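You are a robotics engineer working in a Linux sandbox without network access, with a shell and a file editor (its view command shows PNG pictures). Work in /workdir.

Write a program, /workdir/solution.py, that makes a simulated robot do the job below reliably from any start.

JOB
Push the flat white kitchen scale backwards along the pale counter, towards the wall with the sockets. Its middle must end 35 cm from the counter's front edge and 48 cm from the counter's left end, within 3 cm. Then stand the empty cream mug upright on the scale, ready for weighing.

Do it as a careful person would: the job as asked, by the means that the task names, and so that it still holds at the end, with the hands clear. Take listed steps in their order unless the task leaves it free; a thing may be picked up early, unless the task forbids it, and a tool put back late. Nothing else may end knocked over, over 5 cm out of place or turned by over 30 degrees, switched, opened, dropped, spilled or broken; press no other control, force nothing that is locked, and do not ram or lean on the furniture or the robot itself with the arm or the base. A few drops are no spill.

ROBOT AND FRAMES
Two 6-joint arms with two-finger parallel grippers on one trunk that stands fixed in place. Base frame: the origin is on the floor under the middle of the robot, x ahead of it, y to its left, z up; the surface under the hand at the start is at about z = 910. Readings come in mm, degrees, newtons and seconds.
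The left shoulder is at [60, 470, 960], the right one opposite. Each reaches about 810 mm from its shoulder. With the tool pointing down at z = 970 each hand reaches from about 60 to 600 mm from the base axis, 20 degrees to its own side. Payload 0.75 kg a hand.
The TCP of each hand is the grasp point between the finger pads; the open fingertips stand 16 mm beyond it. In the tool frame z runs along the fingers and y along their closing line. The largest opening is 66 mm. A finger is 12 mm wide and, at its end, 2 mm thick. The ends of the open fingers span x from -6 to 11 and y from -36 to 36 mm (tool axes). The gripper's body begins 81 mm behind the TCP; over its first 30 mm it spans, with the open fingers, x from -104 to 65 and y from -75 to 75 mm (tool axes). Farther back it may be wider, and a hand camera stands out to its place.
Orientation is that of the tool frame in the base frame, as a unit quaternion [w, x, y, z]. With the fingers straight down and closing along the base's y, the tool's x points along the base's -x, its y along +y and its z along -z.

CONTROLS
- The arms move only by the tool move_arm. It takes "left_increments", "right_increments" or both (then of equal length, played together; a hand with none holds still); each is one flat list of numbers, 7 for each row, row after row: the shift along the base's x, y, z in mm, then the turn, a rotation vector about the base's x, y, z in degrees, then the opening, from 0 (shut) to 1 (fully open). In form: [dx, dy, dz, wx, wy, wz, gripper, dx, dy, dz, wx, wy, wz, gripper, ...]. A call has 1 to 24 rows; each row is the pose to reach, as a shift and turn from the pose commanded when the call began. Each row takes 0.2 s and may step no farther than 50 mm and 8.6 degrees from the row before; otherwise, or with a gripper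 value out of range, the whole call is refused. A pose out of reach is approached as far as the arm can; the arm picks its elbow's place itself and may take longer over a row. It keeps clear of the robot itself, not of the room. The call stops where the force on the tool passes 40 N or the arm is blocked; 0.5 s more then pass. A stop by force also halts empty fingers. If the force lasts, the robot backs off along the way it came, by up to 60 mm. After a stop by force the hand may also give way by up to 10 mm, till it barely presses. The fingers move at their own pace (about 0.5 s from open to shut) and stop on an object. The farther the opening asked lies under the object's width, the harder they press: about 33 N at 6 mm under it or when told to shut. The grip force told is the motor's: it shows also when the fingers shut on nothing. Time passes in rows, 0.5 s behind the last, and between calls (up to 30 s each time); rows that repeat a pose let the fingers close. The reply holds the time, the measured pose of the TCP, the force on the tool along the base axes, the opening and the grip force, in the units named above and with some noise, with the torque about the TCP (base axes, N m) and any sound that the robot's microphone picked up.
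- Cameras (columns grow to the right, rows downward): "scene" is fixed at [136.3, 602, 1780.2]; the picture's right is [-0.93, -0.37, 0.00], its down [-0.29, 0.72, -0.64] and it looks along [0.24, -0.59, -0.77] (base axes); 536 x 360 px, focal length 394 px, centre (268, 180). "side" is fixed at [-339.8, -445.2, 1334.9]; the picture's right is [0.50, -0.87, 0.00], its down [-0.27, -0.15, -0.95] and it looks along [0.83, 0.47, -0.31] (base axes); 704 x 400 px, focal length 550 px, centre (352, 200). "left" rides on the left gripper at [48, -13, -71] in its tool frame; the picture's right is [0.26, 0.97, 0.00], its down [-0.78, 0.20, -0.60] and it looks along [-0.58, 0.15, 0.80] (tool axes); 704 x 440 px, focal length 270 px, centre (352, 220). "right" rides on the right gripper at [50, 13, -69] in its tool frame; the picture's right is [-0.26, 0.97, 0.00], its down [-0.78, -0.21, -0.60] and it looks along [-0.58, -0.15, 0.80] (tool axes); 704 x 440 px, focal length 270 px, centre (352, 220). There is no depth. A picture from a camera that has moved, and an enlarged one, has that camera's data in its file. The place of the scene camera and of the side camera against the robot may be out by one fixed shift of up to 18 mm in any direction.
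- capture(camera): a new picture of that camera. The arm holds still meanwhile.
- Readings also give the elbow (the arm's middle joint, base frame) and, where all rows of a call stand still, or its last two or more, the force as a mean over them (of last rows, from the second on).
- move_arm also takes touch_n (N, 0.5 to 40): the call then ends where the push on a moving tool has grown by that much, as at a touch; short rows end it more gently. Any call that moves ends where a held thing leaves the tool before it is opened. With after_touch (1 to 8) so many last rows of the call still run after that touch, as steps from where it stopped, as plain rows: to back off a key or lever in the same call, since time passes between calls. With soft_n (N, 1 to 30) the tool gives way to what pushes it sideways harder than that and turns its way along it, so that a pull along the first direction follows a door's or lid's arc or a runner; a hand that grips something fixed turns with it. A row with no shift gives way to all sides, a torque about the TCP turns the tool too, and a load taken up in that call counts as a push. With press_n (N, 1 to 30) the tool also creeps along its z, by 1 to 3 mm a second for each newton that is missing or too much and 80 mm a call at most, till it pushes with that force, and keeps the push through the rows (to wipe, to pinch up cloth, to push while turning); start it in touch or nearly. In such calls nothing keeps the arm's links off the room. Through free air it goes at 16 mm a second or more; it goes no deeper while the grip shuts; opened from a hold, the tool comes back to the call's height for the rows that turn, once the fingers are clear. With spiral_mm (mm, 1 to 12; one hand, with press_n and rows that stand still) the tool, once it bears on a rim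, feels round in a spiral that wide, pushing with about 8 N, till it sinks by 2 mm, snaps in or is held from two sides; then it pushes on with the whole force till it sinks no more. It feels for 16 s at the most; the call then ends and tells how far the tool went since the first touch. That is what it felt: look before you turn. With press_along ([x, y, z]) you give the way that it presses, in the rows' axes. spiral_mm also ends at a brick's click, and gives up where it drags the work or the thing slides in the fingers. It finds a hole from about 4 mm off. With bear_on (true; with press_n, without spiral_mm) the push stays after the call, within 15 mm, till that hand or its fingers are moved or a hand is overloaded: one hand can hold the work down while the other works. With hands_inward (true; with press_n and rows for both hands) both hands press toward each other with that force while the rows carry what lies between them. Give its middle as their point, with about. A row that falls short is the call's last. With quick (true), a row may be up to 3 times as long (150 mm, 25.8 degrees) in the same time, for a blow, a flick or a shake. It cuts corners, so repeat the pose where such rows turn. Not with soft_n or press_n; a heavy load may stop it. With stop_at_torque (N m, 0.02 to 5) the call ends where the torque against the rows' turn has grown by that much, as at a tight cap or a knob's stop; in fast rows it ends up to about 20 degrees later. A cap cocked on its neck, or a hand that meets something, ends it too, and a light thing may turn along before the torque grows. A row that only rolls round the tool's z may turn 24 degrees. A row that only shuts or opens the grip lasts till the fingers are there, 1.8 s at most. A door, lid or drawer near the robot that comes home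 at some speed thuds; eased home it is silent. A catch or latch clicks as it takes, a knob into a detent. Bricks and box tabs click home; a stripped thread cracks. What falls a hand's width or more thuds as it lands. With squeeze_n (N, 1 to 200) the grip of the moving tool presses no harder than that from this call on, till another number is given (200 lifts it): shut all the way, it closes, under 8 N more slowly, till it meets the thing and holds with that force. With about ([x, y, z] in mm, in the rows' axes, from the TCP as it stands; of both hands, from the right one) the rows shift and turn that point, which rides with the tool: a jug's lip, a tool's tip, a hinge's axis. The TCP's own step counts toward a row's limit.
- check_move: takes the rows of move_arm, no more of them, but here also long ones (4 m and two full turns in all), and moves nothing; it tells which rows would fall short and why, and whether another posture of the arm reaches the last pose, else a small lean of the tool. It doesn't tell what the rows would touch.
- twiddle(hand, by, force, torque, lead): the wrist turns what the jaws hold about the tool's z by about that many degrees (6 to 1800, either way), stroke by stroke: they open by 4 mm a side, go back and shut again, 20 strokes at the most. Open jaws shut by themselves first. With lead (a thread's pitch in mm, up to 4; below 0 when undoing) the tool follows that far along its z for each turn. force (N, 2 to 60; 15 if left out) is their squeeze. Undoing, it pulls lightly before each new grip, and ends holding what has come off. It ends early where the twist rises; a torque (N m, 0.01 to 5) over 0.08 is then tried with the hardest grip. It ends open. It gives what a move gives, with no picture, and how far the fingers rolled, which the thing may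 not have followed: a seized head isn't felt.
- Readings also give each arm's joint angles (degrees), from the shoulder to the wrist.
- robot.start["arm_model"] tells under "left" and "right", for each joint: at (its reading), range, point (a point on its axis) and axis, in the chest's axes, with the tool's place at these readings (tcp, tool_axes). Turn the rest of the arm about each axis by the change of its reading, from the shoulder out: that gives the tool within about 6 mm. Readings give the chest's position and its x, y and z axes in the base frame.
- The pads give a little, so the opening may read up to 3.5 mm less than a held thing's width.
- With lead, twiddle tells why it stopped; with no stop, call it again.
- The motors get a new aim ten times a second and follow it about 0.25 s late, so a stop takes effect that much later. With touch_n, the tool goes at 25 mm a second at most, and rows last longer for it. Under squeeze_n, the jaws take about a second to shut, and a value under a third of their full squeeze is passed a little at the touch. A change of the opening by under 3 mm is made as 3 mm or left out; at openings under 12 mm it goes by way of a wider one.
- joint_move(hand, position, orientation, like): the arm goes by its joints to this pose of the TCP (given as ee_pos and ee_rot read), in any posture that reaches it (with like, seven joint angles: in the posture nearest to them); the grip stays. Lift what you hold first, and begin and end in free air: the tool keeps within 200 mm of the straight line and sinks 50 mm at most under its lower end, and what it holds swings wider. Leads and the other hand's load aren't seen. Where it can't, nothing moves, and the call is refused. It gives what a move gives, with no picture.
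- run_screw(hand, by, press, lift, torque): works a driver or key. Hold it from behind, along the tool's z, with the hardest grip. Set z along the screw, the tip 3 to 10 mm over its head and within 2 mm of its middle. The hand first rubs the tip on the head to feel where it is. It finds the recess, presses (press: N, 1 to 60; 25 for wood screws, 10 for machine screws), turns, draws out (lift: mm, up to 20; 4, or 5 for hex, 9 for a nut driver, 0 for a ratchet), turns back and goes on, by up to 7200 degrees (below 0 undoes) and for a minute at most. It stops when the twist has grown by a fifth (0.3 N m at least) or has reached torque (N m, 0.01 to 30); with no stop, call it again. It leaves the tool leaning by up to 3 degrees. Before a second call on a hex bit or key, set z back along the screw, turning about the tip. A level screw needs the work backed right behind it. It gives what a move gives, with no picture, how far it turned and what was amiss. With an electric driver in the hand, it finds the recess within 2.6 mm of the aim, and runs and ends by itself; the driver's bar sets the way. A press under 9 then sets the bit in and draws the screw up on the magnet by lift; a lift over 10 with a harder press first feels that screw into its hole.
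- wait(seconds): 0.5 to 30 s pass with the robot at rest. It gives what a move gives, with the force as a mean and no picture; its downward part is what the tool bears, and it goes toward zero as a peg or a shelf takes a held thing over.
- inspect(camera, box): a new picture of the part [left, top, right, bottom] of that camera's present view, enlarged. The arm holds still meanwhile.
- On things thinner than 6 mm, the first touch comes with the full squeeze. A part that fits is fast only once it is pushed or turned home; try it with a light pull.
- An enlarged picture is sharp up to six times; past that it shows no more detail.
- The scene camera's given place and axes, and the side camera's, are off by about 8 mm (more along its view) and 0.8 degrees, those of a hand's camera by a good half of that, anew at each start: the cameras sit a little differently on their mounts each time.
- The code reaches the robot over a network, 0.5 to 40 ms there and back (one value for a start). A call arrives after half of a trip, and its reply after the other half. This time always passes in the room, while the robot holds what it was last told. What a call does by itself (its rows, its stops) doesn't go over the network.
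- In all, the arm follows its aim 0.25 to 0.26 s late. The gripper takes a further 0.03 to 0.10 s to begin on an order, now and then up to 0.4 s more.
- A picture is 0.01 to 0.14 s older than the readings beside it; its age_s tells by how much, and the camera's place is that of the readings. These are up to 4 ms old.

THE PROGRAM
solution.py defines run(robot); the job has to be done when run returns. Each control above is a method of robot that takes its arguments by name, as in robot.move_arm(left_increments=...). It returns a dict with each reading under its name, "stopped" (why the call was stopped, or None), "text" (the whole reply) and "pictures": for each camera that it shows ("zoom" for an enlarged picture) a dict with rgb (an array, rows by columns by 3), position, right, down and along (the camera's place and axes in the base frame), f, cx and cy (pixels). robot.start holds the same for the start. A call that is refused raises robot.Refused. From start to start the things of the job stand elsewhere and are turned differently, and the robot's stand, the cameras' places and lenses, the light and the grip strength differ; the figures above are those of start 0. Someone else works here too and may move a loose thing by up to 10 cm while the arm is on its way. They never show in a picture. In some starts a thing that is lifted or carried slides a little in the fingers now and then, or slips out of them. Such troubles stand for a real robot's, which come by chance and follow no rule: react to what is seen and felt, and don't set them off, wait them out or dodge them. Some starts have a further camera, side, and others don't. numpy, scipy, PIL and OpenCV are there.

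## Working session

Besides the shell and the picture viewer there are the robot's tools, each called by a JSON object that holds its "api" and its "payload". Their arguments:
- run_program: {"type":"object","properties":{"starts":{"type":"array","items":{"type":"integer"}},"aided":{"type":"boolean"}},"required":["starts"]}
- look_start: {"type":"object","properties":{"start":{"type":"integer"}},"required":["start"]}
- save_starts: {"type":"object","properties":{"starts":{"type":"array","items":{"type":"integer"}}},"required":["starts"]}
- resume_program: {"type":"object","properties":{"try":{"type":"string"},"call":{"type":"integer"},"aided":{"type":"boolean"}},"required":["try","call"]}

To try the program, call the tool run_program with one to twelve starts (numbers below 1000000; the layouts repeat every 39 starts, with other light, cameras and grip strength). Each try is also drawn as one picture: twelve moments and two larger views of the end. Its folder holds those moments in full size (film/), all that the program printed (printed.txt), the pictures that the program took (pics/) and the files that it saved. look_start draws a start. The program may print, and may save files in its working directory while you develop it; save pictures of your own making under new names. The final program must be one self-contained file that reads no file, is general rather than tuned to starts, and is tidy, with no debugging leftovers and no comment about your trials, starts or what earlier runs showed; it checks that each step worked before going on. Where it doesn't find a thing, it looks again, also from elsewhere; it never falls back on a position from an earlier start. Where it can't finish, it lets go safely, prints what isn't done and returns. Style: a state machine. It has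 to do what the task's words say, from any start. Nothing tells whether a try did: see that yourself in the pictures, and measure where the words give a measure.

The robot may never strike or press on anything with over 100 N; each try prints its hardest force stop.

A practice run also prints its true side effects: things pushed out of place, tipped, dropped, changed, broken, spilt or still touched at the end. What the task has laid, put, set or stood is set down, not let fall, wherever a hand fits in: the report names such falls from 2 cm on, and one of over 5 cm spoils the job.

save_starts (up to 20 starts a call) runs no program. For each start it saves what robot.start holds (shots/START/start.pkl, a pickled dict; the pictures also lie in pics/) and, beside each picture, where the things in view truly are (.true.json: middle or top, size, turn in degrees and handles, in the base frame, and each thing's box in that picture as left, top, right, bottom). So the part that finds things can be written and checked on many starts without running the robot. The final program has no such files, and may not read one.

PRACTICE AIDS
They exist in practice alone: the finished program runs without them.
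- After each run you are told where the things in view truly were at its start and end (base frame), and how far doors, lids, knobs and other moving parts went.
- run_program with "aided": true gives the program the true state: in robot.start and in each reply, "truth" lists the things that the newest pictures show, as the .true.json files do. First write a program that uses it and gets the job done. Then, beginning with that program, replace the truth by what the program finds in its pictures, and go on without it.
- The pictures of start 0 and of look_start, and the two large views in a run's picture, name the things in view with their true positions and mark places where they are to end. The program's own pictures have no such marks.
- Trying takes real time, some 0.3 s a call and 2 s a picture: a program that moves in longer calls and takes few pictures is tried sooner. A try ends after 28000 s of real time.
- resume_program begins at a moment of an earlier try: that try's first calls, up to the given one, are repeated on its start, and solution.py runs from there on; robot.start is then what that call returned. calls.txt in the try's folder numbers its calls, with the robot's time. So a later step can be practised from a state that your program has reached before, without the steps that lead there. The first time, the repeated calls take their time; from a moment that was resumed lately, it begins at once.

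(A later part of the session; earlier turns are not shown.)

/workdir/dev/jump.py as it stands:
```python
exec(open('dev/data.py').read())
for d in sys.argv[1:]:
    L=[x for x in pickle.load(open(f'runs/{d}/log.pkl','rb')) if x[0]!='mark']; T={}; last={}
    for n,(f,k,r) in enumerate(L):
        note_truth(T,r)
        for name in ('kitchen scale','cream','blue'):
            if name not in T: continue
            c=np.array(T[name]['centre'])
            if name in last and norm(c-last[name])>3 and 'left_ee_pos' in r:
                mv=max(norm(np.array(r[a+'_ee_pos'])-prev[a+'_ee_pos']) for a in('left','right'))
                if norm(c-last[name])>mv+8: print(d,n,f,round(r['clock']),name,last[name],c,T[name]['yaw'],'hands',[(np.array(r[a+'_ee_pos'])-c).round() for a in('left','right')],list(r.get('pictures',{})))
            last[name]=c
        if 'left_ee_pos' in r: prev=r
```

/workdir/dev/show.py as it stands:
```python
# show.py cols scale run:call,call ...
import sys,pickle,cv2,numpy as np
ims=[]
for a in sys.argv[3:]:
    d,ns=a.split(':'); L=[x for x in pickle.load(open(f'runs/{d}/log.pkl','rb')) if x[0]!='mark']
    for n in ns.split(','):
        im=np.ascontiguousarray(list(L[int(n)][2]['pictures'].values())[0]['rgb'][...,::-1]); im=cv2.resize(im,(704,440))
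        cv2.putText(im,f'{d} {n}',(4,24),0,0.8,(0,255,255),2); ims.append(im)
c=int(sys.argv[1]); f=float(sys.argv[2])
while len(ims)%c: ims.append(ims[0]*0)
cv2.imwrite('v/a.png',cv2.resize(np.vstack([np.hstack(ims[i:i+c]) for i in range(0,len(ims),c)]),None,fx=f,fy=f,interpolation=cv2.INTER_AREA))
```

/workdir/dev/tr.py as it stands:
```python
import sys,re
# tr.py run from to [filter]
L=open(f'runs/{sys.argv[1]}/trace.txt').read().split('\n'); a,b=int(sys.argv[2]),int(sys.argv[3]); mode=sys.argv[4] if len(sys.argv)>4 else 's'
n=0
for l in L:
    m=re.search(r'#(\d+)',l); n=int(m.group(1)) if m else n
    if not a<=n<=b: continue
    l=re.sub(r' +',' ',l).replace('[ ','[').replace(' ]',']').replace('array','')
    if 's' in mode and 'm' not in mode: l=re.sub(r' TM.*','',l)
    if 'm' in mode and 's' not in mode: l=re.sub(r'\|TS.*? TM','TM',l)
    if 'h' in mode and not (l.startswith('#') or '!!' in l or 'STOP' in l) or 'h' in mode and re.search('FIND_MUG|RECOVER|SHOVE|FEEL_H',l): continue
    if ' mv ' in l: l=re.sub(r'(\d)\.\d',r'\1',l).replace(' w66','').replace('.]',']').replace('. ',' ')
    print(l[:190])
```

View /workdir/v/a.png

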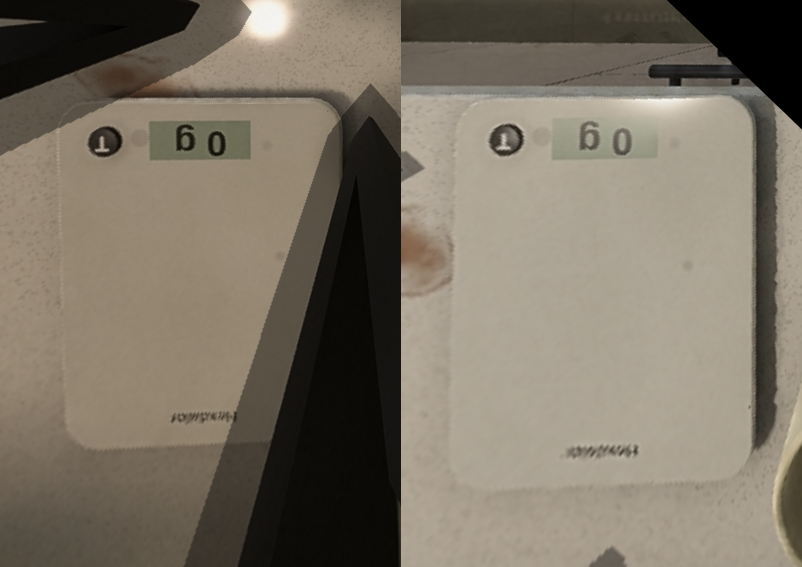

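{"api": "run_program", "payload": {"starts": [7,2,13,19,4,5,6,8,9,10,12,15], "aided": true}}

```text
start 7: the program ran to its end; ended at 122 s after 89 calls; force stops 0; side effects: none; picture: runs/012_start7/film.png
truly, at the start (base frame, mm): kitchen scale middle [425.0, -230.0, 919.0], turned -90.0 degrees; tea counter worktop top [579.0, -400.0, 910.0], turned -90.0 degrees; mug middle [337.0, 61.0, 957.0], turned -69.0 degrees; kitchen scale tare button middle [339.0, -285.0, 929.0], slid to -0.0 (shut 0.0, open 2.0); teaspoon middle [370.0, -450.0, 917.0], turned 90.0 degrees; electric cooking pot heat dial middle [553.0, -460.0, 962.0], turned to 210.0 degrees (shut 210.0, open 0.0); mug middle [356.0, 268.0, 957.0], turned 90.0 degrees; dial middle [380.0, -620.0, 958.0], turned to 0.0 degrees (shut 0.0, open 355.0); electric cooking pot lid middle [683.0, -460.0, 1125.0], turned -90.0 degrees; kitchen timer middle [380.0, -620.0, 927.0], turned -90.0 degrees; electric cooking pot middle [683.0, -460.0, 1005.0], turned -90.0 degrees; kettle lid middle [671.0, 185.0, 1125.0], turned to -0.0 degrees (shut 0.0, open 82.0); kettle switch middle [573.0, 133.0, 948.0], turned to 0.0 degrees (shut 0.0, open 14.0); kettle middle [670.0, 157.0, 1024.0], turned -90.0 degrees; kettle base middle [670.0, 188.0, 921.0], turned -90.0 degrees
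truly, at the end (base frame, mm): kitchen scale middle [633.0, -152.0, 919.0], turned -110.0 degrees; tea counter worktop top [579.0, -400.0, 910.0], turned -90.0 degrees; mug middle [633.0, -167.0, 975.0], turned -61.0 degrees; dial middle [380.0, -620.0, 958.0], turned to 0.0 degrees (shut 0.0, open 355.0); teaspoon middle [370.0, -450.0, 917.0], turned 90.0 degrees; kitchen timer middle [380.0, -620.0, 927.0], turned -90.0 degrees; mug middle [356.0, 268.0, 957.0], turned 90.0 degrees; electric cooking pot heat dial middle [553.0, -460.0, 962.0], turned to 210.0 degrees (shut 210.0, open 0.0); electric cooking pot lid middle [683.0, -460.0, 1125.0], turned -90.0 degrees; electric cooking pot middle [683.0, -460.0, 1005.0], turned -90.0 degrees
truly, parts that move: kitchen scale tare button slides from 0 (shut) to 2 (open) mm: -0 at the start, -0 to -0 on the way, -0 at the end; electric cooking pot heat dial turns from 210 (shut) to 0 (open) degrees: 210 at the start, 210 to 210 on the way, 210 at the end; dial turns from 0 (shut) to 355 (open) degrees: 0 at the start, 0 to 0 on the way, 0 at the end; kettle lid turns from 0 (shut) to 82 (open) degrees: -0 at the start, -0 to -0 on the way, -0 at the end; kettle switch turns from 0 (shut) to 14 (open) degrees: 0 at the start, 0 to 0 on the way, 0 at the end; top tea counter drawer slides from 0 (shut) to 475 (open) mm: 0 at the start, 0 to 0 on the way, 0 at the end; second tea counter drawer slides from 0 (shut) to 475 (open) mm: 0 at the start, 0 to 0 on the way, 0 at the end; left tea counter cupboard door turns from 0 (shut) to 94 (open) degrees: 0 at the start, 0 to 0 on the way, 0 at the end
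Done.

start 2: the program ran to its end; ended at 219 s after 151 calls; force stops 0; side effects: none; picture: runs/012_start2/film.png
truly, at the start (base frame, mm): kitchen scale middle [416.0, -60.0, 919.0], turned -90.0 degrees; tea counter worktop top [579.0, -400.0, 910.0], turned -90.0 degrees; mug middle [431.0, 131.0, 957.0], turned -21.0 degrees; kitchen scale tare button middle [330.0, -115.0, 929.0], slid to -0.0 (shut 0.0, open 2.0); mug middle [481.0, 268.0, 957.0], turned 90.0 degrees; kettle switch middle [573.0, 133.0, 948.0], turned to 0.0 degrees (shut 0.0, open 14.0); teaspoon middle [370.0, -450.0, 917.0], turned 90.0 degrees; kettle lid middle [671.0, 185.0, 1125.0], turned to -0.0 degrees (shut 0.0, open 82.0); top tea counter drawer middle [516.0, 38.0, 787.0], slid to 0.0 (shut 0.0, open 475.0); kettle middle [670.0, 157.0, 1024.0], turned -90.0 degrees; kettle base middle [670.0, 188.0, 921.0], turned -90.0 degrees
truly, at the end (base frame, mm): kitchen scale middle [623.0, -127.0, 919.0], turned -89.0 degrees; tea counter worktop top [579.0, -400.0, 910.0], turned -90.0 degrees; mug middle [642.0, -134.0, 975.0], turned -7.0 degrees; teaspoon middle [370.0, -450.0, 917.0], turned 90.0 degrees; dial middle [380.0, -620.0, 958.0], turned to 0.0 degrees (shut 0.0, open 355.0); kitchen timer middle [380.0, -620.0, 927.0], turned -90.0 degrees; electric cooking pot heat dial middle [553.0, -460.0, 962.0], turned to 210.0 degrees (shut 210.0, open 0.0); mug middle [481.0, 268.0, 957.0], turned 90.0 degrees; electric cooking pot lid middle [683.0, -460.0, 1125.0], turned -90.0 degrees; electric cooking pot middle [683.0, -460.0, 1005.0], turned -90.0 degrees
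truly, parts that move: kitchen scale tare button slides from 0 (shut) to 2 (open) mm: -0 at the start, -0 to -0 on the way, -0 at the end; kettle switch turns from 0 (shut) to 14 (open) degrees: 0 at the start, 0 to 0 on the way, 0 at the end; kettle lid turns from 0 (shut) to 82 (open) degrees: -0 at the start, -0 to -0 on the way, -0 at the end; top tea counter drawer slides from 0 (shut) to 475 (open) mm: 0 at the start, 0 to 0 on the way, 0 at the end; dial turns from 0 (shut) to 355 (open) degrees: 0 at the start, 0 to 0 on the way, 0 at the end; electric cooking pot heat dial turns from 210 (shut) to 0 (open) degrees: 210 at the start, 210 to 210 on the way, 210 at the end; second tea counter drawer slides from 0 (shut) to 475 (open) mm: 0 at the start, 0 to 0 on the way, 0 at the end
Done.

start 13: the program ran to its end; ended at 297 s after 200 calls; force stops 0; side effects: none; picture: runs/012_start13/film.png
truly, at the start (base frame, mm): kitchen scale middle [439.0, -67.0, 919.0], turned -90.0 degrees; tea counter worktop top [579.0, -400.0, 910.0], turned -90.0 degrees; mug middle [438.0, 90.0, 957.0], turned -165.0 degrees; kitchen scale tare button middle [353.0, -122.0, 929.0], slid to -0.0 (shut 0.0, open 2.0); teaspoon middle [370.0, -450.0, 917.0], turned 90.0 degrees; mug middle [521.0, 268.0, 957.0], turned 90.0 degrees; kettle switch middle [573.0, 133.0, 948.0], turned to 0.0 degrees (shut 0.0, open 14.0); top tea counter drawer middle [516.0, 38.0, 787.0], slid to 0.0 (shut 0.0, open 475.0); kettle lid middle [671.0, 185.0, 1125.0], turned to -0.0 degrees (shut 0.0, open 82.0); electric cooking pot heat dial middle [553.0, -460.0, 962.0], turned to 210.0 degrees (shut 210.0, open 0.0); kettle middle [670.0, 157.0, 1024.0],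 turned -90.0 degrees; kettle base middle [670.0, 188.0, 921.0], turned -90.0 degrees
truly, at the end (base frame, mm): kitchen scale middle [627.0, -137.0, 919.0], turned -89.0 degrees; tea counter worktop top [579.0, -400.0, 910.0], turned -90.0 degrees; mug middle [617.0, -140.0, 975.0], turned -154.0 degrees; teaspoon middle [370.0, -450.0, 917.0], turned 90.0 degrees; dial middle [380.0, -620.0, 958.0], turned to 0.0 degrees (shut 0.0, open 355.0); kitchen timer middle [380.0, -620.0, 927.0], turned -90.0 degrees; electric cooking pot heat dial middle [553.0, -460.0, 962.0], turned to 210.0 degrees (shut 210.0, open 0.0); mug middle [521.0, 268.0, 957.0], turned 90.0 degrees; electric cooking pot lid middle [683.0, -460.0, 1125.0], turned -90.0 degrees; electric cooking pot middle [683.0, -460.0, 1005.0], turned -90.0 degrees; kitchen scale tare button middle [542.0, -193.0, 929.0], slid to -0.0 (shut 0.0, open 2.0)
truly, parts that move: kitchen scale tare button slides from 0 (shut) to 2 (open) mm: -0 at the start, -0 to -0 on the way, -0 at the end; kettle switch turns from 0 (shut) to 14 (open) degrees: 0 at the start, 0 to 0 on the way, 0 at the end; top tea counter drawer slides from 0 (shut) to 475 (open) mm: 0 at the start, 0 to 0 on the way, 0 at the end; kettle lid turns from 0 (shut) to 82 (open) degrees: -0 at the start, -0 to -0 on the way, -0 at the end; electric cooking pot heat dial turns from 210 (shut) to 0 (open) degrees: 210 at the start, 210 to 210 on the way, 210 at the end; dial turns from 0 (shut) to 355 (open) degrees: 0 at the start, 0 to 0 on the way, 0 at the end; second tea counter drawer slides from 0 (shut) to 475 (open) mm: 0 at the start, 0 to 0 on the way, 0 at the end
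Done.

start 19: the program ran to its end; ended at 217 s after 142 calls; force stops 0; side effects: none; picture: runs/012_start19/film.png
truly, at the start (base frame, mm): kitchen scale middle [417.0, -313.0, 919.0], turned -90.0 degrees; tea counter worktop top [579.0, -450.0, 910.0], turned -90.0 degrees; mug middle [359.0, -10.0, 957.0], turned 12.0 degrees; kitchen scale tare button middle [331.0, -368.0, 929.0], slid to -0.0 (shut 0.0, open 2.0); teaspoon middle [370.0, -500.0, 917.0], turned 90.0 degrees; electric cooking pot heat dial middle [553.0, -510.0, 962.0], turned to 210.0 degrees (shut 210.0, open 0.0); dial middle [380.0, -670.0, 958.0], turned to 0.0 degrees (shut 0.0, open 355.0); electric cooking pot lid middle [683.0, -510.0, 1125.0], turned -90.0 degrees; kitchen timer middle [380.0, -670.0, 927.0], turned -90.0 degrees; electric cooking pot middle [683.0, -510.0, 1005.0], turned -90.0 degrees; mug middle [430.0, 140.0, 957.0], turned 90.0 degrees
truly, at the end (base frame, mm): kitchen scale middle [624.0, -185.0, 919.0], turned -100.0 degrees; tea counter worktop top [579.0, -450.0, 910.0], turned -90.0 degrees; mug middle [658.0, -184.0, 975.0], turned 5.0 degrees; teaspoon middle [370.0, -500.0, 917.0], turned 90.0 degrees; dial middle [380.0, -670.0, 958.0], turned to 0.0 degrees (shut 0.0, open 355.0); kitchen timer middle [380.0, -670.0, 927.0], turned -90.0 degrees; electric cooking pot heat dial middle [553.0, -510.0, 962.0], turned to 210.0 degrees (shut 210.0, open 0.0); electric cooking pot lid middle [683.0, -510.0, 1125.0], turned -90.0 degrees; kitchen scale tare button middle [529.0, -224.0, 929.0], slid to -0.0 (shut 0.0, open 2.0); mug middle [430.0, 140.0, 957.0], turned 90.0 degrees; electric cooking pot middle [683.0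, -510.0, 1005.0], turned -90.0 degrees
truly, parts that move: kitchen scale tare button slides from 0 (shut) to 2 (open) mm: -0 at the start, -0 to -0 on the way, -0 at the end; electric cooking pot heat dial turns from 210 (shut) to 0 (open) degrees: 210 at the start, 210 to 210 on the way, 210 at the end; dial turns from 0 (shut) to 355 (open) degrees: 0 at the start, 0 to 0 on the way, 0 at the end; kettle switch turns from 0 (shut) to 14 (open) degrees: 0 at the start, 0 to 0 on the way, 0 at the end; top tea counter drawer slides from 0 (shut) to 475 (open) mm: 0 at the start, 0 to 0 on the way, 0 at the end; kettle lid turns from 0 (shut) to 82 (open) degrees: -0 at the start, -0 to -0 on the way, -0 at the end; left tea counter cupboard door turns from 0 (shut) to 94 (open) degrees: 0 at the start, 0 to 0 on the way, 0 at the end; second tea counter drawer slides from 0 (shut) to 475 (open) mm: 0 at the start, 0 to 0 on the way, 0 at the end
Done.

start 4: the program ran to its end; ended at 163 s after 105 calls; force stops 1, the hardest at 40 N; side effects: none; picture: runs/012_start4/film.png
truly, at the start (base frame, mm): kitchen scale middle [462.0, -140.0, 919.0], turned -90.0 degrees; tea counter worktop top [579.0, -400.0, 910.0], turned -90.0 degrees; mug middle [343.0, 129.0, 957.0], turned -138.0 degrees; kitchen scale tare button middle [376.0, -195.0, 929.0], slid to -0.0 (shut 0.0, open 2.0); teaspoon middle [370.0, -450.0, 917.0], turned 90.0 degrees; mug middle [383.0, 268.0, 957.0], turned 90.0 degrees; electric cooking pot heat dial middle [553.0, -460.0, 962.0], turned to 210.0 degrees (shut 210.0, open 0.0); kettle switch middle [573.0, 133.0, 948.0], turned to 0.0 degrees (shut 0.0, open 14.0); top tea counter drawer middle [516.0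, 38.0, 787.0], slid to 0.0 (shut 0.0, open 475.0); dial middle [380.0, -620.0, 958.0], turned to 0.0 degrees (shut 0.0, open 355.0); electric cooking pot lid middle [683.0, -460.0, 1125.0], turned -90.0 degrees; kettle lid middle [671.0, 185.0, 1125.0], turned to -0.0 degrees (shut 0.0, open 82.0); kitchen timer middle [380.0, -620.0, 927.0], turned -90.0 degrees; kettle middle [670.0, 157.0, 1024.0], turned -90.0 degrees; electric cooking pot middle [683.0, -460.0, 1005.0], turned -90.0 degrees; kettle base middle [670.0, 188.0, 921.0], turned -90.0 degrees
truly, at the end (base frame, mm): kitchen scale middle [628.0, -133.0, 919.0], turned -90.0 degrees; tea counter worktop top [579.0, -400.0, 910.0], turned -90.0 degrees; mug middle [634.0, -136.0, 975.0], turned -155.0 degrees; dial middle [380.0, -620.0, 958.0], turned to 0.0 degrees (shut 0.0, open 355.0); teaspoon middle [370.0, -450.0, 917.0], turned 90.0 degrees; kitchen timer middle [380.0, -620.0, 927.0], turned -90.0 degrees; mug middle [383.0, 268.0, 957.0], turned 90.0 degrees; electric cooking pot heat dial middle [553.0, -460.0, 962.0], turned to 210.0 degrees (shut 210.0, open 0.0); electric cooking pot lid middle [683.0, -460.0, 1125.0], turned -90.0 degrees; electric cooking pot middle [683.0, -460.0, 1005.0], turned -90.0 degrees
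truly, parts that move: kitchen scale tare button slides from 0 (shut) to 2 (open) mm: -0 at the start, -0 to -0 on the way, -0 at the end; electric cooking pot heat dial turns from 210 (shut) to 0 (open) degrees: 210 at the start, 210 to 210 on the way, 210 at the end; kettle switch turns from 0 (shut) to 14 (open) degrees: 0 at the start, 0 to 0 on the way, 0 at the end; top tea counter drawer slides from 0 (shut) to 475 (open) mm: 0 at the start, 0 to 0 on the way, 0 at the end; dial turns from 0 (shut) to 355 (open) degrees: 0 at the start, 0 to 0 on the way, 0 at the end; kettle lid turns from 0 (shut) to 82 (open) degrees: -0 at the start, -0 to -0 on the way, -0 at the end; second tea counter drawer slides from 0 (shut) to 475 (open) mm: 0 at the start, 0 to 0 on the way, 0 at the end
find_mug: the cream mug isn't to be seen standing
Done.

start 5: the program ran to its end; ended at 212 s after 151 calls; force stops 0; side effects: none; picture: runs/012_start5/film.png
truly, at the start (base frame, mm): kitchen scale middle [370.0, -165.0, 919.0], turned -90.0 degrees; tea counter worktop top [579.0, -400.0, 910.0], turned -90.0 degrees; mug middle [343.0, 63.0, 957.0], turned 7.0 degrees; kitchen scale tare button middle [284.0, -220.0, 929.0], slid to -0.0 (shut 0.0, open 2.0); mug middle [430.0, 185.0, 957.0], turned 90.0 degrees; teaspoon middle [370.0, -450.0, 917.0], turned 90.0 degrees; kettle switch middle [573.0, 133.0, 948.0], turned to 0.0 degrees (shut 0.0, open 14.0); top tea counter drawer middle [516.0, 38.0, 787.0], slid to 0.0 (shut 0.0, open 475.0); electric cooking pot heat dial middle [553.0, -460.0, 962.0], turned to 210.0 degrees (shut 210.0, open 0.0); kettle lid middle [671.0, 185.0, 1125.0], turned to -0.0 degrees (shut 0.0, open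 82.0); kettle middle [670.0, 157.0, 1024.0], turned -90.0 degrees; kettle base middle [670.0, 188.0, 921.0], turned -90.0 degrees
truly, at the end (base frame, mm): kitchen scale middle [623.0, -131.0, 919.0], turned -98.0 degrees; tea counter worktop top [579.0, -400.0, 910.0], turned -90.0 degrees; mug middle [638.0, -141.0, 975.0], turned -8.0 degrees; teaspoon middle [370.0, -450.0, 917.0], turned 90.0 degrees; dial middle [380.0, -620.0, 958.0], turned to 0.0 degrees (shut 0.0, open 355.0); kitchen timer middle [380.0, -620.0, 927.0], turned -90.0 degrees; electric cooking pot heat dial middle [553.0, -460.0, 962.0], turned to 210.0 degrees (shut 210.0, open 0.0); mug middle [430.0, 185.0, 957.0], turned 90.0 degrees; electric cooking pot lid middle [683.0, -460.0, 1125.0], turned -90.0 degrees; electric cooking pot middle [683.0, -460.0, 1005.0], turned -90.0 degrees
truly, parts that move: kitchen scale tare button slides from 0 (shut) to 2 (open) mm: -0 at the start, -0 to -0 on the way, -0 at the end; kettle switch turns from 0 (shut) to 14 (open) degrees: 0 at the start, 0 to 0 on the way, 0 at the end; top tea counter drawer slides from 0 (shut) to 475 (open) mm: 0 at the start, 0 to 0 on the way, 0 at the end; electric cooking pot heat dial turns from 210 (shut) to 0 (open) degrees: 210 at the start, 210 to 210 on the way, 210 at the end; kettle lid turns from 0 (shut) to 82 (open) degrees: -0 at the start, -0 to -0 on the way, -0 at the end; dial turns from 0 (shut) to 355 (open) degrees: 0 at the start, 0 to 0 on the way, 0 at the end; second tea counter drawer slides from 0 (shut) to 475 (open) mm: 0 at the start, 0 to 0 on the way, 0 at the end
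Done.

start 6: the program ran to its end; ended at 128 s after 92 calls; force stops 0; side effects: none; picture: runs/012_start6/film.png
truly, at the start (base frame, mm): kitchen scale middle [451.0, -201.0, 919.0], turned -90.0 degrees; tea counter worktop top [579.0, -400.0, 910.0], turned -90.0 degrees; mug middle [350.0, -38.0, 957.0], turned -8.0 degrees; kitchen scale tare button middle [365.0, -256.0, 929.0], slid to -0.0 (shut 0.0, open 2.0); teaspoon middle [370.0, -450.0, 917.0], turned 90.0 degrees; electric cooking pot heat dial middle [553.0, -460.0, 962.0], turned to 210.0 degrees (shut 210.0, open 0.0); mug middle [430.0, 154.0, 957.0], turned 90.0 degrees; dial middle [380.0, -620.0, 958.0], turned to 0.0 degrees (shut 0.0, open 355.0); kitchen timer middle [380.0, -620.0, 927.0], turned -90.0 degrees; kettle lid middle [671.0, 185.0, 1125.0], turned to -0.0 degrees (shut 0.0, open 82.0); kettle switch middle [573.0, 133.0, 948.0], turned to 0.0 degrees (shut 0.0, open 14.0); electric cooking pot lid middle [683.0, -460.0, 1125.0], turned -90.0 degrees; kettle middle [670.0, 157.0, 1024.0], turned -90.0 degrees; kettle base middle [670.0, 188.0, 921.0], turned -90.0 degrees; electric cooking pot middle [683.0, -460.0, 1005.0], turned -90.0 degrees
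truly, at the end (base frame, mm): kitchen scale middle [631.0, -148.0, 919.0], turned -102.0 degrees; tea counter worktop top [579.0, -400.0, 910.0], turned -90.0 degrees; mug middle [657.0, -157.0, 975.0], turned -4.0 degrees; teaspoon middle [370.0, -450.0, 917.0], turned 90.0 degrees; dial middle [380.0, -620.0, 958.0], turned to 0.0 degrees (shut 0.0, open 355.0); kitchen timer middle [380.0, -620.0, 927.0], turned -90.0 degrees; electric cooking pot heat dial middle [553.0, -460.0, 962.0], turned to 210.0 degrees (shut 210.0, open 0.0); mug middle [430.0, 154.0, 957.0], turned 90.0 degrees; electric cooking pot lid middle [683.0, -460.0, 1125.0], turned -90.0 degrees; electric cooking pot middle [683.0, -460.0, 1005.0], turned -90.0 degrees; kitchen scale tare button middle [535.0, -183.0, 929.0], slid to -0.0 (shut 0.0, open 2.0)
truly, parts that move: kitchen scale tare button slides from 0 (shut) to 2 (open) mm: -0 at the start, -0 to -0 on the way, -0 at the end; electric cooking pot heat dial turns from 210 (shut) to 0 (open) degrees: 210 at the start, 210 to 210 on the way, 210 at the end; dial turns from 0 (shut) to 355 (open) degrees: 0 at the start, 0 to 0 on the way, 0 at the end; kettle lid turns from 0 (shut) to 82 (open) degrees: -0 at the start, -0 to -0 on the way, -0 at the end; kettle switch turns from 0 (shut) to 14 (open) degrees: 0 at the start, 0 to 0 on the way, 0 at the end; top tea counter drawer slides from 0 (shut) to 475 (open) mm: 0 at the start, 0 to 0 on the way, 0 at the end; second tea counter drawer slides from 0 (shut) to 475 (open) mm: 0 at the start, 0 to 0 on the way, 0 at the end
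Done.

start 8: the program ran to its end; ended at 205 s after 140 calls; force stops 0; side effects: none; picture: runs/012_start8/film.png
truly, at the start (base frame, mm): kitchen scale middle [370.0, -79.0, 919.0], turned -90.0 degrees; tea counter worktop top [579.0, -400.0, 910.0], turned -90.0 degrees; mug middle [474.0, 132.0, 957.0], turned 148.0 degrees; kitchen scale tare button middle [284.0, -134.0, 929.0], slid to -0.0 (shut 0.0, open 2.0); mug middle [430.0, 296.0, 957.0], turned 90.0 degrees; kettle switch middle [573.0, 133.0, 948.0], turned to 0.0 degrees (shut 0.0, open 14.0); teaspoon middle [370.0, -450.0, 917.0], turned 90.0 degrees; top tea counter drawer middle [516.0, 38.0, 787.0], slid to 0.0 (shut 0.0, open 475.0); kettle lid middle [671.0, 185.0, 1125.0], turned to -0.0 degrees (shut 0.0, open 82.0); kettle middle [670.0, 157.0, 1024.0], turned -90.0 degrees; kettle base middle [670.0, 188.0, 921.0], turned -90.0 degrees
truly, at the end (base frame, mm): kitchen scale middle [624.0, -125.0, 919.0], turned -90.0 degrees; tea counter worktop top [579.0, -400.0, 910.0], turned -90.0 degrees; mug middle [620.0, -129.0, 975.0], turned 115.0 degrees; dial middle [380.0, -620.0, 958.0], turned to 0.0 degrees (shut 0.0, open 355.0); teaspoon middle [370.0, -450.0, 917.0], turned 90.0 degrees; kitchen timer middle [380.0, -620.0, 927.0], turned -90.0 degrees; mug middle [430.0, 296.0, 957.0], turned 90.0 degrees; electric cooking pot heat dial middle [553.0, -460.0, 962.0], turned to 210.0 degrees (shut 210.0, open 0.0); electric cooking pot lid middle [683.0, -460.0, 1125.0], turned -90.0 degrees; electric cooking pot middle [683.0, -460.0, 1005.0], turned -90.0 degrees
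truly, parts that move: kitchen scale tare button slides from 0 (shut) to 2 (open) mm: -0 at the start, -0 to -0 on the way, -0 at the end; kettle switch turns from 0 (shut) to 14 (open) degrees: 0 at the start, 0 to 0 on the way, 0 at the end; top tea counter drawer slides from 0 (shut) to 475 (open) mm: 0 at the start, 0 to 0 on the way, 0 at the end; kettle lid turns from 0 (shut) to 82 (open) degrees: -0 at the start, -0 to -0 on the way, -0 at the end; dial turns from 0 (shut) to 355 (open) degrees: 0 at the start, 0 to 0 on the way, 0 at the end; electric cooking pot heat dial turns from 210 (shut) to 0 (open) degrees: 210 at the start, 210 to 210 on the way, 210 at the end; second tea counter drawer slides from 0 (shut) to 475 (open) mm: 0 at the start, 0 to 0 on the way, 0 at the end
Done.

start 9: the program ran to its end; ended at 261 s after 171 calls; force stops 0; side effects: none; picture: runs/012_start9/film.png
truly, at the start (base frame, mm): kitchen scale middle [408.0, -232.0, 919.0], turned -90.0 degrees; tea counter worktop top [579.0, -450.0, 910.0], turned -90.0 degrees; mug middle [431.0, 40.0, 957.0], turned 31.0 degrees; kitchen scale tare button middle [322.0, -287.0, 929.0], slid to -0.0 (shut 0.0, open 2.0); mug middle [369.0, 218.0, 957.0], turned 90.0 degrees; teaspoon middle [370.0, -500.0, 917.0], turned 90.0 degrees; electric cooking pot heat dial middle [553.0, -510.0, 962.0], turned to 210.0 degrees (shut 210.0, open 0.0); kettle switch middle [573.0, 83.0, 948.0], turned to 0.0 degrees (shut 0.0, open 14.0); dial middle [380.0, -670.0, 958.0], turned to 0.0 degrees (shut 0.0, open 355.0); electric cooking pot lid middle [683.0, -510.0, 1125.0], turned -90.0 degrees; kitchen timer middle [380.0, -670.0, 927.0], turned -90.0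 degrees; electric cooking pot middle [683.0, -510.0, 1005.0], turned -90.0 degrees; kettle lid middle [670.0, 135.0, 1125.0], turned to -0.0 degrees (shut 0.0, open 82.0); top tea counter drawer middle [516.0, -12.0, 787.0], slid to 0.0 (shut 0.0, open 475.0); kettle middle [670.0, 107.0, 1024.0], turned -90.0 degrees; kettle base middle [670.0, 138.0, 921.0], turned -90.0 degrees
truly, at the end (base frame, mm): kitchen scale middle [621.0, -182.0, 919.0], turned -95.0 degrees; tea counter worktop top [579.0, -450.0, 910.0], turned -90.0 degrees; mug middle [649.0, -189.0, 975.0], turned -1.0 degrees; teaspoon middle [370.0, -500.0, 917.0], turned 90.0 degrees; dial middle [380.0, -670.0, 958.0], turned to 0.0 degrees (shut 0.0, open 355.0); kitchen timer middle [380.0, -670.0, 927.0], turned -90.0 degrees; electric cooking pot heat dial middle [553.0, -510.0, 962.0], turned to 210.0 degrees (shut 210.0, open 0.0); mug middle [369.0, 218.0, 957.0], turned 90.0 degrees; electric cooking pot lid middle [683.0, -510.0, 1125.0], turned -90.0 degrees; kitchen scale tare button middle [530.0, -228.0, 929.0], slid to -0.0 (shut 0.0, open 2.0); electric cooking pot middle [683.0, -510.0, 1005.0], turned -90.0 degrees
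truly, parts that move: kitchen scale tare button slides from 0 (shut) to 2 (open) mm: -0 at the start, -0 to -0 on the way, -0 at the end; electric cooking pot heat dial turns from 210 (shut) to 0 (open) degrees: 210 at the start, 210 to 210 on the way, 210 at the end; kettle switch turns from 0 (shut) to 14 (open) degrees: 0 at the start, 0 to 0 on the way, 0 at the end; dial turns from 0 (shut) to 355 (open) degrees: 0 at the start, 0 to 0 on the way, 0 at the end; kettle lid turns from 0 (shut) to 82 (open) degrees: -0 at the start, -0 to -0 on the way, -0 at the end; top tea counter drawer slides from 0 (shut) to 475 (open) mm: 0 at the start, 0 to 0 on the way, 0 at the end; second tea counter drawer slides from 0 (shut) to 475 (open) mm: 0 at the start, 0 to 0 on the way, 0 at the end
pick_up: the mug isn't where it was
Done.

start 10: the program ran to its end; ended at 174 s after 116 calls; force stops 0; side effects: none; picture: runs/012_start10/film.png
truly, at the start (base frame, mm): kitchen scale middle [392.0, -124.0, 919.0], turned -90.0 degrees; tea counter worktop top [579.0, -400.0, 910.0], turned -90.0 degrees; mug middle [444.0, 104.0, 957.0], turned -121.0 degrees; kitchen scale tare button middle [306.0, -179.0, 929.0], slid to -0.0 (shut 0.0, open 2.0); mug middle [375.0, 268.0, 957.0], turned 90.0 degrees; teaspoon middle [370.0, -450.0, 917.0], turned 90.0 degrees; kettle switch middle [573.0, 133.0, 948.0], turned to 0.0 degrees (shut 0.0, open 14.0); top tea counter drawer middle [516.0, 38.0, 787.0], slid to 0.0 (shut 0.0, open 475.0); kettle lid middle [671.0, 185.0, 1125.0], turned to -0.0 degrees (shut 0.0, open 82.0); electric cooking pot heat dial middle [553.0, -460.0, 962.0], turned to 210.0 degrees (shut 210.0, open 0.0);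 kettle middle [670.0, 157.0, 1024.0], turned -90.0 degrees; kettle base middle [670.0, 188.0, 921.0], turned -90.0 degrees
truly, at the end (base frame, mm): kitchen scale middle [628.0, -123.0, 919.0], turned -89.0 degrees; tea counter worktop top [579.0, -400.0, 910.0], turned -90.0 degrees; mug middle [604.0, -136.0, 975.0], turned -168.0 degrees; dial middle [380.0, -620.0, 958.0], turned to 0.0 degrees (shut 0.0, open 355.0); teaspoon middle [370.0, -450.0, 917.0], turned 90.0 degrees; kitchen timer middle [380.0, -620.0, 927.0], turned -90.0 degrees; mug middle [375.0, 268.0, 957.0], turned 90.0 degrees; electric cooking pot heat dial middle [553.0, -460.0, 962.0], turned to 210.0 degrees (shut 210.0, open 0.0); electric cooking pot lid middle [683.0, -460.0, 1125.0], turned -90.0 degrees; electric cooking pot middle [683.0, -460.0, 1005.0], turned -90.0 degrees
truly, parts that move: kitchen scale tare button slides from 0 (shut) to 2 (open) mm: -0 at the start, -0 to -0 on the way, -0 at the end; kettle switch turns from 0 (shut) to 14 (open) degrees: 0 at the start, 0 to 0 on the way, 0 at the end; top tea counter drawer slides from 0 (shut) to 475 (open) mm: 0 at the start, 0 to 0 on the way, 0 at the end; kettle lid turns from 0 (shut) to 82 (open) degrees: -0 at the start, -0 to -0 on the way, -0 at the end; electric cooking pot heat dial turns from 210 (shut) to 0 (open) degrees: 210 at the start, 210 to 210 on the way, 210 at the end; dial turns from 0 (shut) to 355 (open) degrees: 0 at the start, 0 to 0 on the way, 0 at the end; second tea counter drawer slides from 0 (shut) to 475 (open) mm: 0 at the start, 0 to 0 on the way, 0 at the end
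Done.

start 12: the program ran to its end; ended at 166 s after 107 calls; force stops 1, the hardest at 40 N; side effects: none; picture: runs/012_start12/film.png
truly, at the start (base frame, mm): kitchen scale middle [363.0, -270.0, 919.0], turned -90.0 degrees; tea counter worktop top [579.0, -450.0, 910.0], turned -90.0 degrees; mug middle [336.0, -46.0, 957.0], turned -163.0 degrees; kitchen scale tare button middle [277.0, -325.0, 929.0], slid to -0.0 (shut 0.0, open 2.0); teaspoon middle [370.0, -500.0, 917.0], turned 90.0 degrees; mug middle [382.0, 218.0, 957.0], turned 90.0 degrees; electric cooking pot heat dial middle [553.0, -510.0, 962.0], turned to 210.0 degrees (shut 210.0, open 0.0); dial middle [380.0, -670.0, 958.0], turned to 0.0 degrees (shut 0.0, open 355.0); kitchen timer middle [380.0, -670.0, 927.0], turned -90.0 degrees; electric cooking pot lid middle [683.0, -510.0, 1125.0], turned -90.0 degrees
truly, at the end (base frame, mm): kitchen scale middle [631.0, -176.0, 919.0], turned -98.0 degrees; tea counter worktop top [579.0, -450.0, 910.0], turned -90.0 degrees; mug middle [619.0, -176.0, 975.0], turned -167.0 degrees; teaspoon middle [371.0, -500.0, 917.0], turned 89.0 degrees; dial middle [380.0, -670.0, 958.0], turned to 0.0 degrees (shut 0.0, open 355.0); kitchen timer middle [380.0, -670.0, 927.0], turned -90.0 degrees; electric cooking pot heat dial middle [553.0, -510.0, 962.0], turned to 210.0 degrees (shut 210.0, open 0.0); mug middle [382.0, 218.0, 957.0], turned 90.0 degrees; electric cooking pot lid middle [683.0, -510.0, 1125.0], turned -90.0 degrees; kitchen scale tare button middle [538.0, -219.0, 929.0], slid to -0.0 (shut 0.0, open 2.0); electric cooking pot middle [683.0, -510.0, 1005.0], turned -90.0 degrees
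truly, parts that move: kitchen scale tare button slides from 0 (shut) to 2 (open) mm: -0 at the start, -0 to -0 on the way, -0 at the end; electric cooking pot heat dial turns from 210 (shut) to 0 (open) degrees: 210 at the start, 210 to 210 on the way, 210 at the end; dial turns from 0 (shut) to 355 (open) degrees: 0 at the start, 0 to 0 on the way, 0 at the end; kettle switch turns from 0 (shut) to 14 (open) degrees: 0 at the start, 0 to 0 on the way, 0 at the end; top tea counter drawer slides from 0 (shut) to 475 (open) mm: 0 at the start, 0 to 0 on the way, 0 at the end; kettle lid turns from 0 (shut) to 82 (open) degrees: -0 at the start, -0 to -0 on the way, -0 at the end; left tea counter cupboard door turns from 0 (shut) to 94 (open) degrees: 0 at the start, 0 to 0 on the way, 0 at the end; second tea counter drawer slides from 0 (shut) to 475 (open) mm: 0 at the start, 0 to 0 on the way, 0 at the end
feel_height: the scale isn't before the fingers
push: the scale isn't where it was
Done.

start 15: the program ran to its end; ended at 235 s after 151 calls; force stops 3, the hardest at 40 N; side effects: none; picture: runs/012_start15/film.png
truly, at the start (base frame, mm): kitchen scale middle [422.0, -290.0, 919.0], turned -90.0 degrees; tea counter worktop top [579.0, -450.0, 910.0], turned -90.0 degrees; mug middle [389.0, 14.0, 957.0], turned -33.0 degrees; kitchen scale tare button middle [336.0, -345.0, 929.0], slid to -0.0 (shut 0.0, open 2.0); teaspoon middle [370.0, -500.0, 917.0], turned 90.0 degrees; electric cooking pot heat dial middle [553.0, -510.0, 962.0], turned to 210.0 degrees (shut 210.0, open 0.0); mug middle [394.0, 218.0, 957.0], turned 90.0 degrees; electric cooking pot lid middle [683.0, -510.0, 1125.0], turned -90.0 degrees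; dial middle [380.0, -670.0, 958.0], turned to 0.0 degrees (shut 0.0, open 355.0); electric cooking pot middle [683.0, -510.0, 1005.0], turned -90.0 degrees; kitchen timer middle [380.0, -670.0, 927.0], turned -90.0 degrees; kettle lid middle [671.0, 135.0, 1125.0], turned to -0.0 degrees (shut 0.0, open 82.0)
truly, at the end (base frame, mm): kitchen scale middle [620.0, -176.0, 919.0], turned -88.0 degrees; tea counter worktop top [579.0, -450.0, 910.0], turned -90.0 degrees; mug middle [643.0, -192.0, 975.0], turned -26.0 degrees; teaspoon middle [370.0, -500.0, 917.0], turned 90.0 degrees; dial middle [380.0, -670.0, 958.0], turned to 0.0 degrees (shut 0.0, open 355.0); kitchen timer middle [380.0, -670.0, 927.0], turned -90.0 degrees; electric cooking pot heat dial middle [553.0, -510.0, 962.0], turned to 210.0 degrees (shut 210.0, open 0.0); mug middle [394.0, 218.0, 957.0], turned 90.0 degrees; kitchen scale tare button middle [536.0, -234.0, 929.0], slid to -0.0 (shut 0.0, open 2.0); electric cooking pot lid middle [683.0, -510.0, 1125.0], turned -90.0 degrees; electric cooking pot middle [683.0, -510.0, 1005.0], turned -90.0 degrees
truly, parts that move: kitchen scale tare button slides from 0 (shut) to 2 (open) mm: -0 at the start, -0 to -0 on the way, -0 at the end; electric cooking pot heat dial turns from 210 (shut) to 0 (open) degrees: 210 at the start, 210 to 210 on the way, 210 at the end; dial turns from 0 (shut) to 355 (open) degrees: 0 at the start, 0 to 0 on the way, 0 at the end; kettle lid turns from 0 (shut) to 82 (open) degrees: -0 at the start, -0 to -0 on the way, -0 at the end; kettle switch turns from 0 (shut) to 14 (open) degrees: 0 at the start, 0 to 0 on the way, 0 at the end; top tea counter drawer slides from 0 (shut) to 475 (open) mm: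 0 at the start, 0 to 0 on the way, 0 at the end; left tea counter cupboard door turns from 0 (shut) to 94 (open) degrees: 0 at the start, 0 to 0 on the way, 0 at the end; second tea counter drawer slides from 0 (shut) to 475 (open) mm: 0 at the start, 0 to 0 on the way, 0 at the end
pick_up: the mug isn't where it was
Done.
```

```bash
cd /workdir; for s in 7 6; do python3 dev/tr.py 012_start$s 0 300 sh | cut -c1-150; done; python3 dev/tr.py 012_start7 22 55 s | cut -c1-120; python3 dev/jump.py $(cd runs; ls -d 012*)
```

```text
#0 0s SEARCH |TS[425. -230.]0
#6 10s SURVEY |TS[425. -230.]0 d[-6.3 -5.8]-0.8
#11 20s CHOOSE miss[199.9 102.6] others[([358. , 248.1])] |TS[425. -230.]0 d[2.6 -4.7]0.2
#11 20s PUSH right hold36 tilt12 shift[200.8 100.8] |TS[425. -230.]0 d[2.6 -4.7]0.2
#50 60s SURVEY |TS[633. -152.]-20 d[-10.7 21.2]20.2
#54 70s CHOOSE miss[-9.1 17.7] others[([358. , 245.8])] |TS[633. -152.]-20 d[3.8 -3.1]0.0
#54 70s PICK_UP right s1 t39 h36 turn6 to[626.2 -160.9]1023.0 |TS[633. -152.]-20 d[3.8 -3.1]0.0
#63 87s CARRY |TS[633. -152.]-20 d[3.8 -3.1]0.0
#78 98s SET_DOWN |TS[633. -152.]-20 d[3.8 -3.1]0.0
#84 106s SURVEY |TS[633. -152.]-20 d[3.8 -3.1]0.0
#88 116s CHOOSE miss[-8.6 15.2] others[([358. , 241.3])] |TS[633. -152.]-20 d[3.6 -6.5]1.2
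#89 122s END |TS[633. -152.]-20 d[3.6 -6.5]1.2
#0 0s SEARCH |TS[451. -201.]0
#6 9s SURVEY |TS[451. -201.]0 d[-14.3 -14.1]-2.7
#11 20s CHOOSE miss[173.3 73.2] others[([436. , 126.3])] |TS[451. -201.]0 d[9.1 -12.2]-0.0
#11 20s PUSH right hold30 tilt12 shift[174. 71.5] |TS[451. -201.]0 d[9.1 -12.2]-0.0
#48 58s SURVEY |TS[631. -148.]-12 d[-4.9 20.8]12.0
#52 68s CHOOSE miss[-7.1 12.9] others[([433., 128.])] |TS[631. -148.]-12 d[4.7 -8.1]0.0
#52 68s PICK_UP right s1 t36 h54 turn-12 to[625.2 -161.8]1023.0 |TS[631. -148.]-12 d[4.7 -8.1]0.0
#60 84s CARRY |TS[631. -148.]-12 d[4.7 -8.1]0.0
#75 94s SET_DOWN |TS[631. -148.]-12 d[4.7 -8.1]0.0
#81 102s SURVEY |TS[631. -148.]-12 d[4.7 -8.1]0.0
#90 122s CHOOSE miss[-8.1 13.7] others[([427. , 132.7])] |TS[631. -148.]-12 d[2.8 -6.5]0.2
#92 128s END |TS[631. -148.]-12 d[2.8 -6.5]0.2
 #22 mv r at[311 -309 931] err[-1 0 1] F[-0 0 16] 
 #23 mv r at[311 -309 931] err[-0 0 5] F[-4 -1 29] w65 
 #24 mv r at[311 -309 931] err[-0 0 0] F[-2 -2 11] w65 
 #25 mv r at[313 -310 959] err[1 -0 0] F[0 -0 -9] 
#25 40s SHOVE |TS[425. -230.]0 d[1.9 1.4]0.2
 #26 mv r at[304 -318 976] err[0 -0 1] F[0 1 -8] 
 #27 pic right |TS[425. -230.]0 d[1.9 1.4]0.2
 #28 mv r at[307 -312 945] err[-2 -1 -2] F[1 -0 6] 
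 #29 pic right |TS[425. -230.]0 d[-2. -0.9]0.2
 #30 mv r at[318 -300 937] err[0 2 1] F[-9 -6 -0] 
 #31 mv r at[326 -294 933] err[-0 -1 -0] F[-10 -7 -1] 
 #32 pic right |TS[425. -230.]0 d[-2.9 -1.3]0.2
 #33 mv r at[350 -280 932] err[-1 -0 -1] F[-14 -8 0] 
 #34 pic right |TS[446. -221.]-2 d[-0.4 1.5]2.2
 #35 mv r at[377 -267 932] err[-0 0 -1] F[-15 -6 2] 
 #36 pic right |TS[475. -211.]-6 d[-2.9 4.8]6.2
 #37 mv r at[402 -254 932] err[0 1 -1] F[-17 -7 0] 
 #38 pic right |TS[502. -202.]-9 d[-4.1 8.8]9.2
 #39 mv r at[428 -243 932] err[0 -0 -1] F[-16 -7 -1] 
 #40 pic right |TS[528. -193.]-11 d[-5.6 12.]11.2
 #41 mv r at[452 -231 933] err[-0 -0 -0] F[-19 -10 0] 
 #42 pic right |TS[554. -183.]-13 d[-7.1 14.3]13.2
 #43 mv r at[478 -217 933] err[0 -0 -0] F[-20 -10 0] 
 #44 pic right |TS[581. -172.]-16 d[-8.2 16.3]16.2
 #45 mv r at[503 -204 933] err[-0 0 -0] F[-23 -11 -0] 
 #46 pic right |TS[607. -162.]-18 d[-9. 19.]18.2
 #47 mv r at[527 -192 933] err[-0 -0 -0] F[-24 -11 -1] 
 #48 pic right |TS[632. -152.]-20 d[-9.7 21.2]20.2
 #49 mv r at[522 -198 953] err[2 0 -2] F[20 11 0] 
 #50 mv r at[505 -215 981] err[-0 -1 -0] F[19 11 2] 
#50 60s SURVEY |TS[633. -152.]-20 d[-10.7 21.2]20.2
 #54 pic left |TS[633. -152.]-20 d[-10.7 21.2]20.2
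 trust l dP[0. 0. -5.2] dA[-1. 0.5 -0.5] tw[-1.4 -2.6 -2.7] tcp[0. -0. -0.1] calTrue
#54 70s FIND_MUG |TS[633. -152.]-20 d[3.8 -3.1]0.0
#54 70s CHOOSE miss[-9.1 17.7] others[([358. , 245.8])] |TS[633. -152.]-20 d[3.8 -3.1]0.0
#54 70s PICK_UP right s1 t39 h36 turn6 to[626.2 -160.9]1023.0 |TS[633. -152.]-20 d[3.8 -3.1]0.0
 #55 mv l at[261 479 1120] err[-9 -0 -9] F[10 -1 7] 
012_start19 113 move_arm 146 cream [ 656. -192.  980.] [ 658. -184.  975.] 5.0 hands [array([-392.,  662.,  144.]), array([-52.,  26.,  45.])] []
012_start2 119 move_arm 167 cream [372.  65. 957.] [376.  76. 960.] -11.0 hands [array([-115.,  403.,  167.]), array([-50.,  30.,  46.])] []
012_start4 59 move_arm 94 cream [343. 129. 957.] [350. 138. 958.] -122.0 hands [array([-86., 340., 171.]), array([-30.,  20.,  49.])] []
```

```bash
cd /workdir; python3 dev/show.py 2 0.9 012_start7:32,34,40,48
```

```text
(no output)
```

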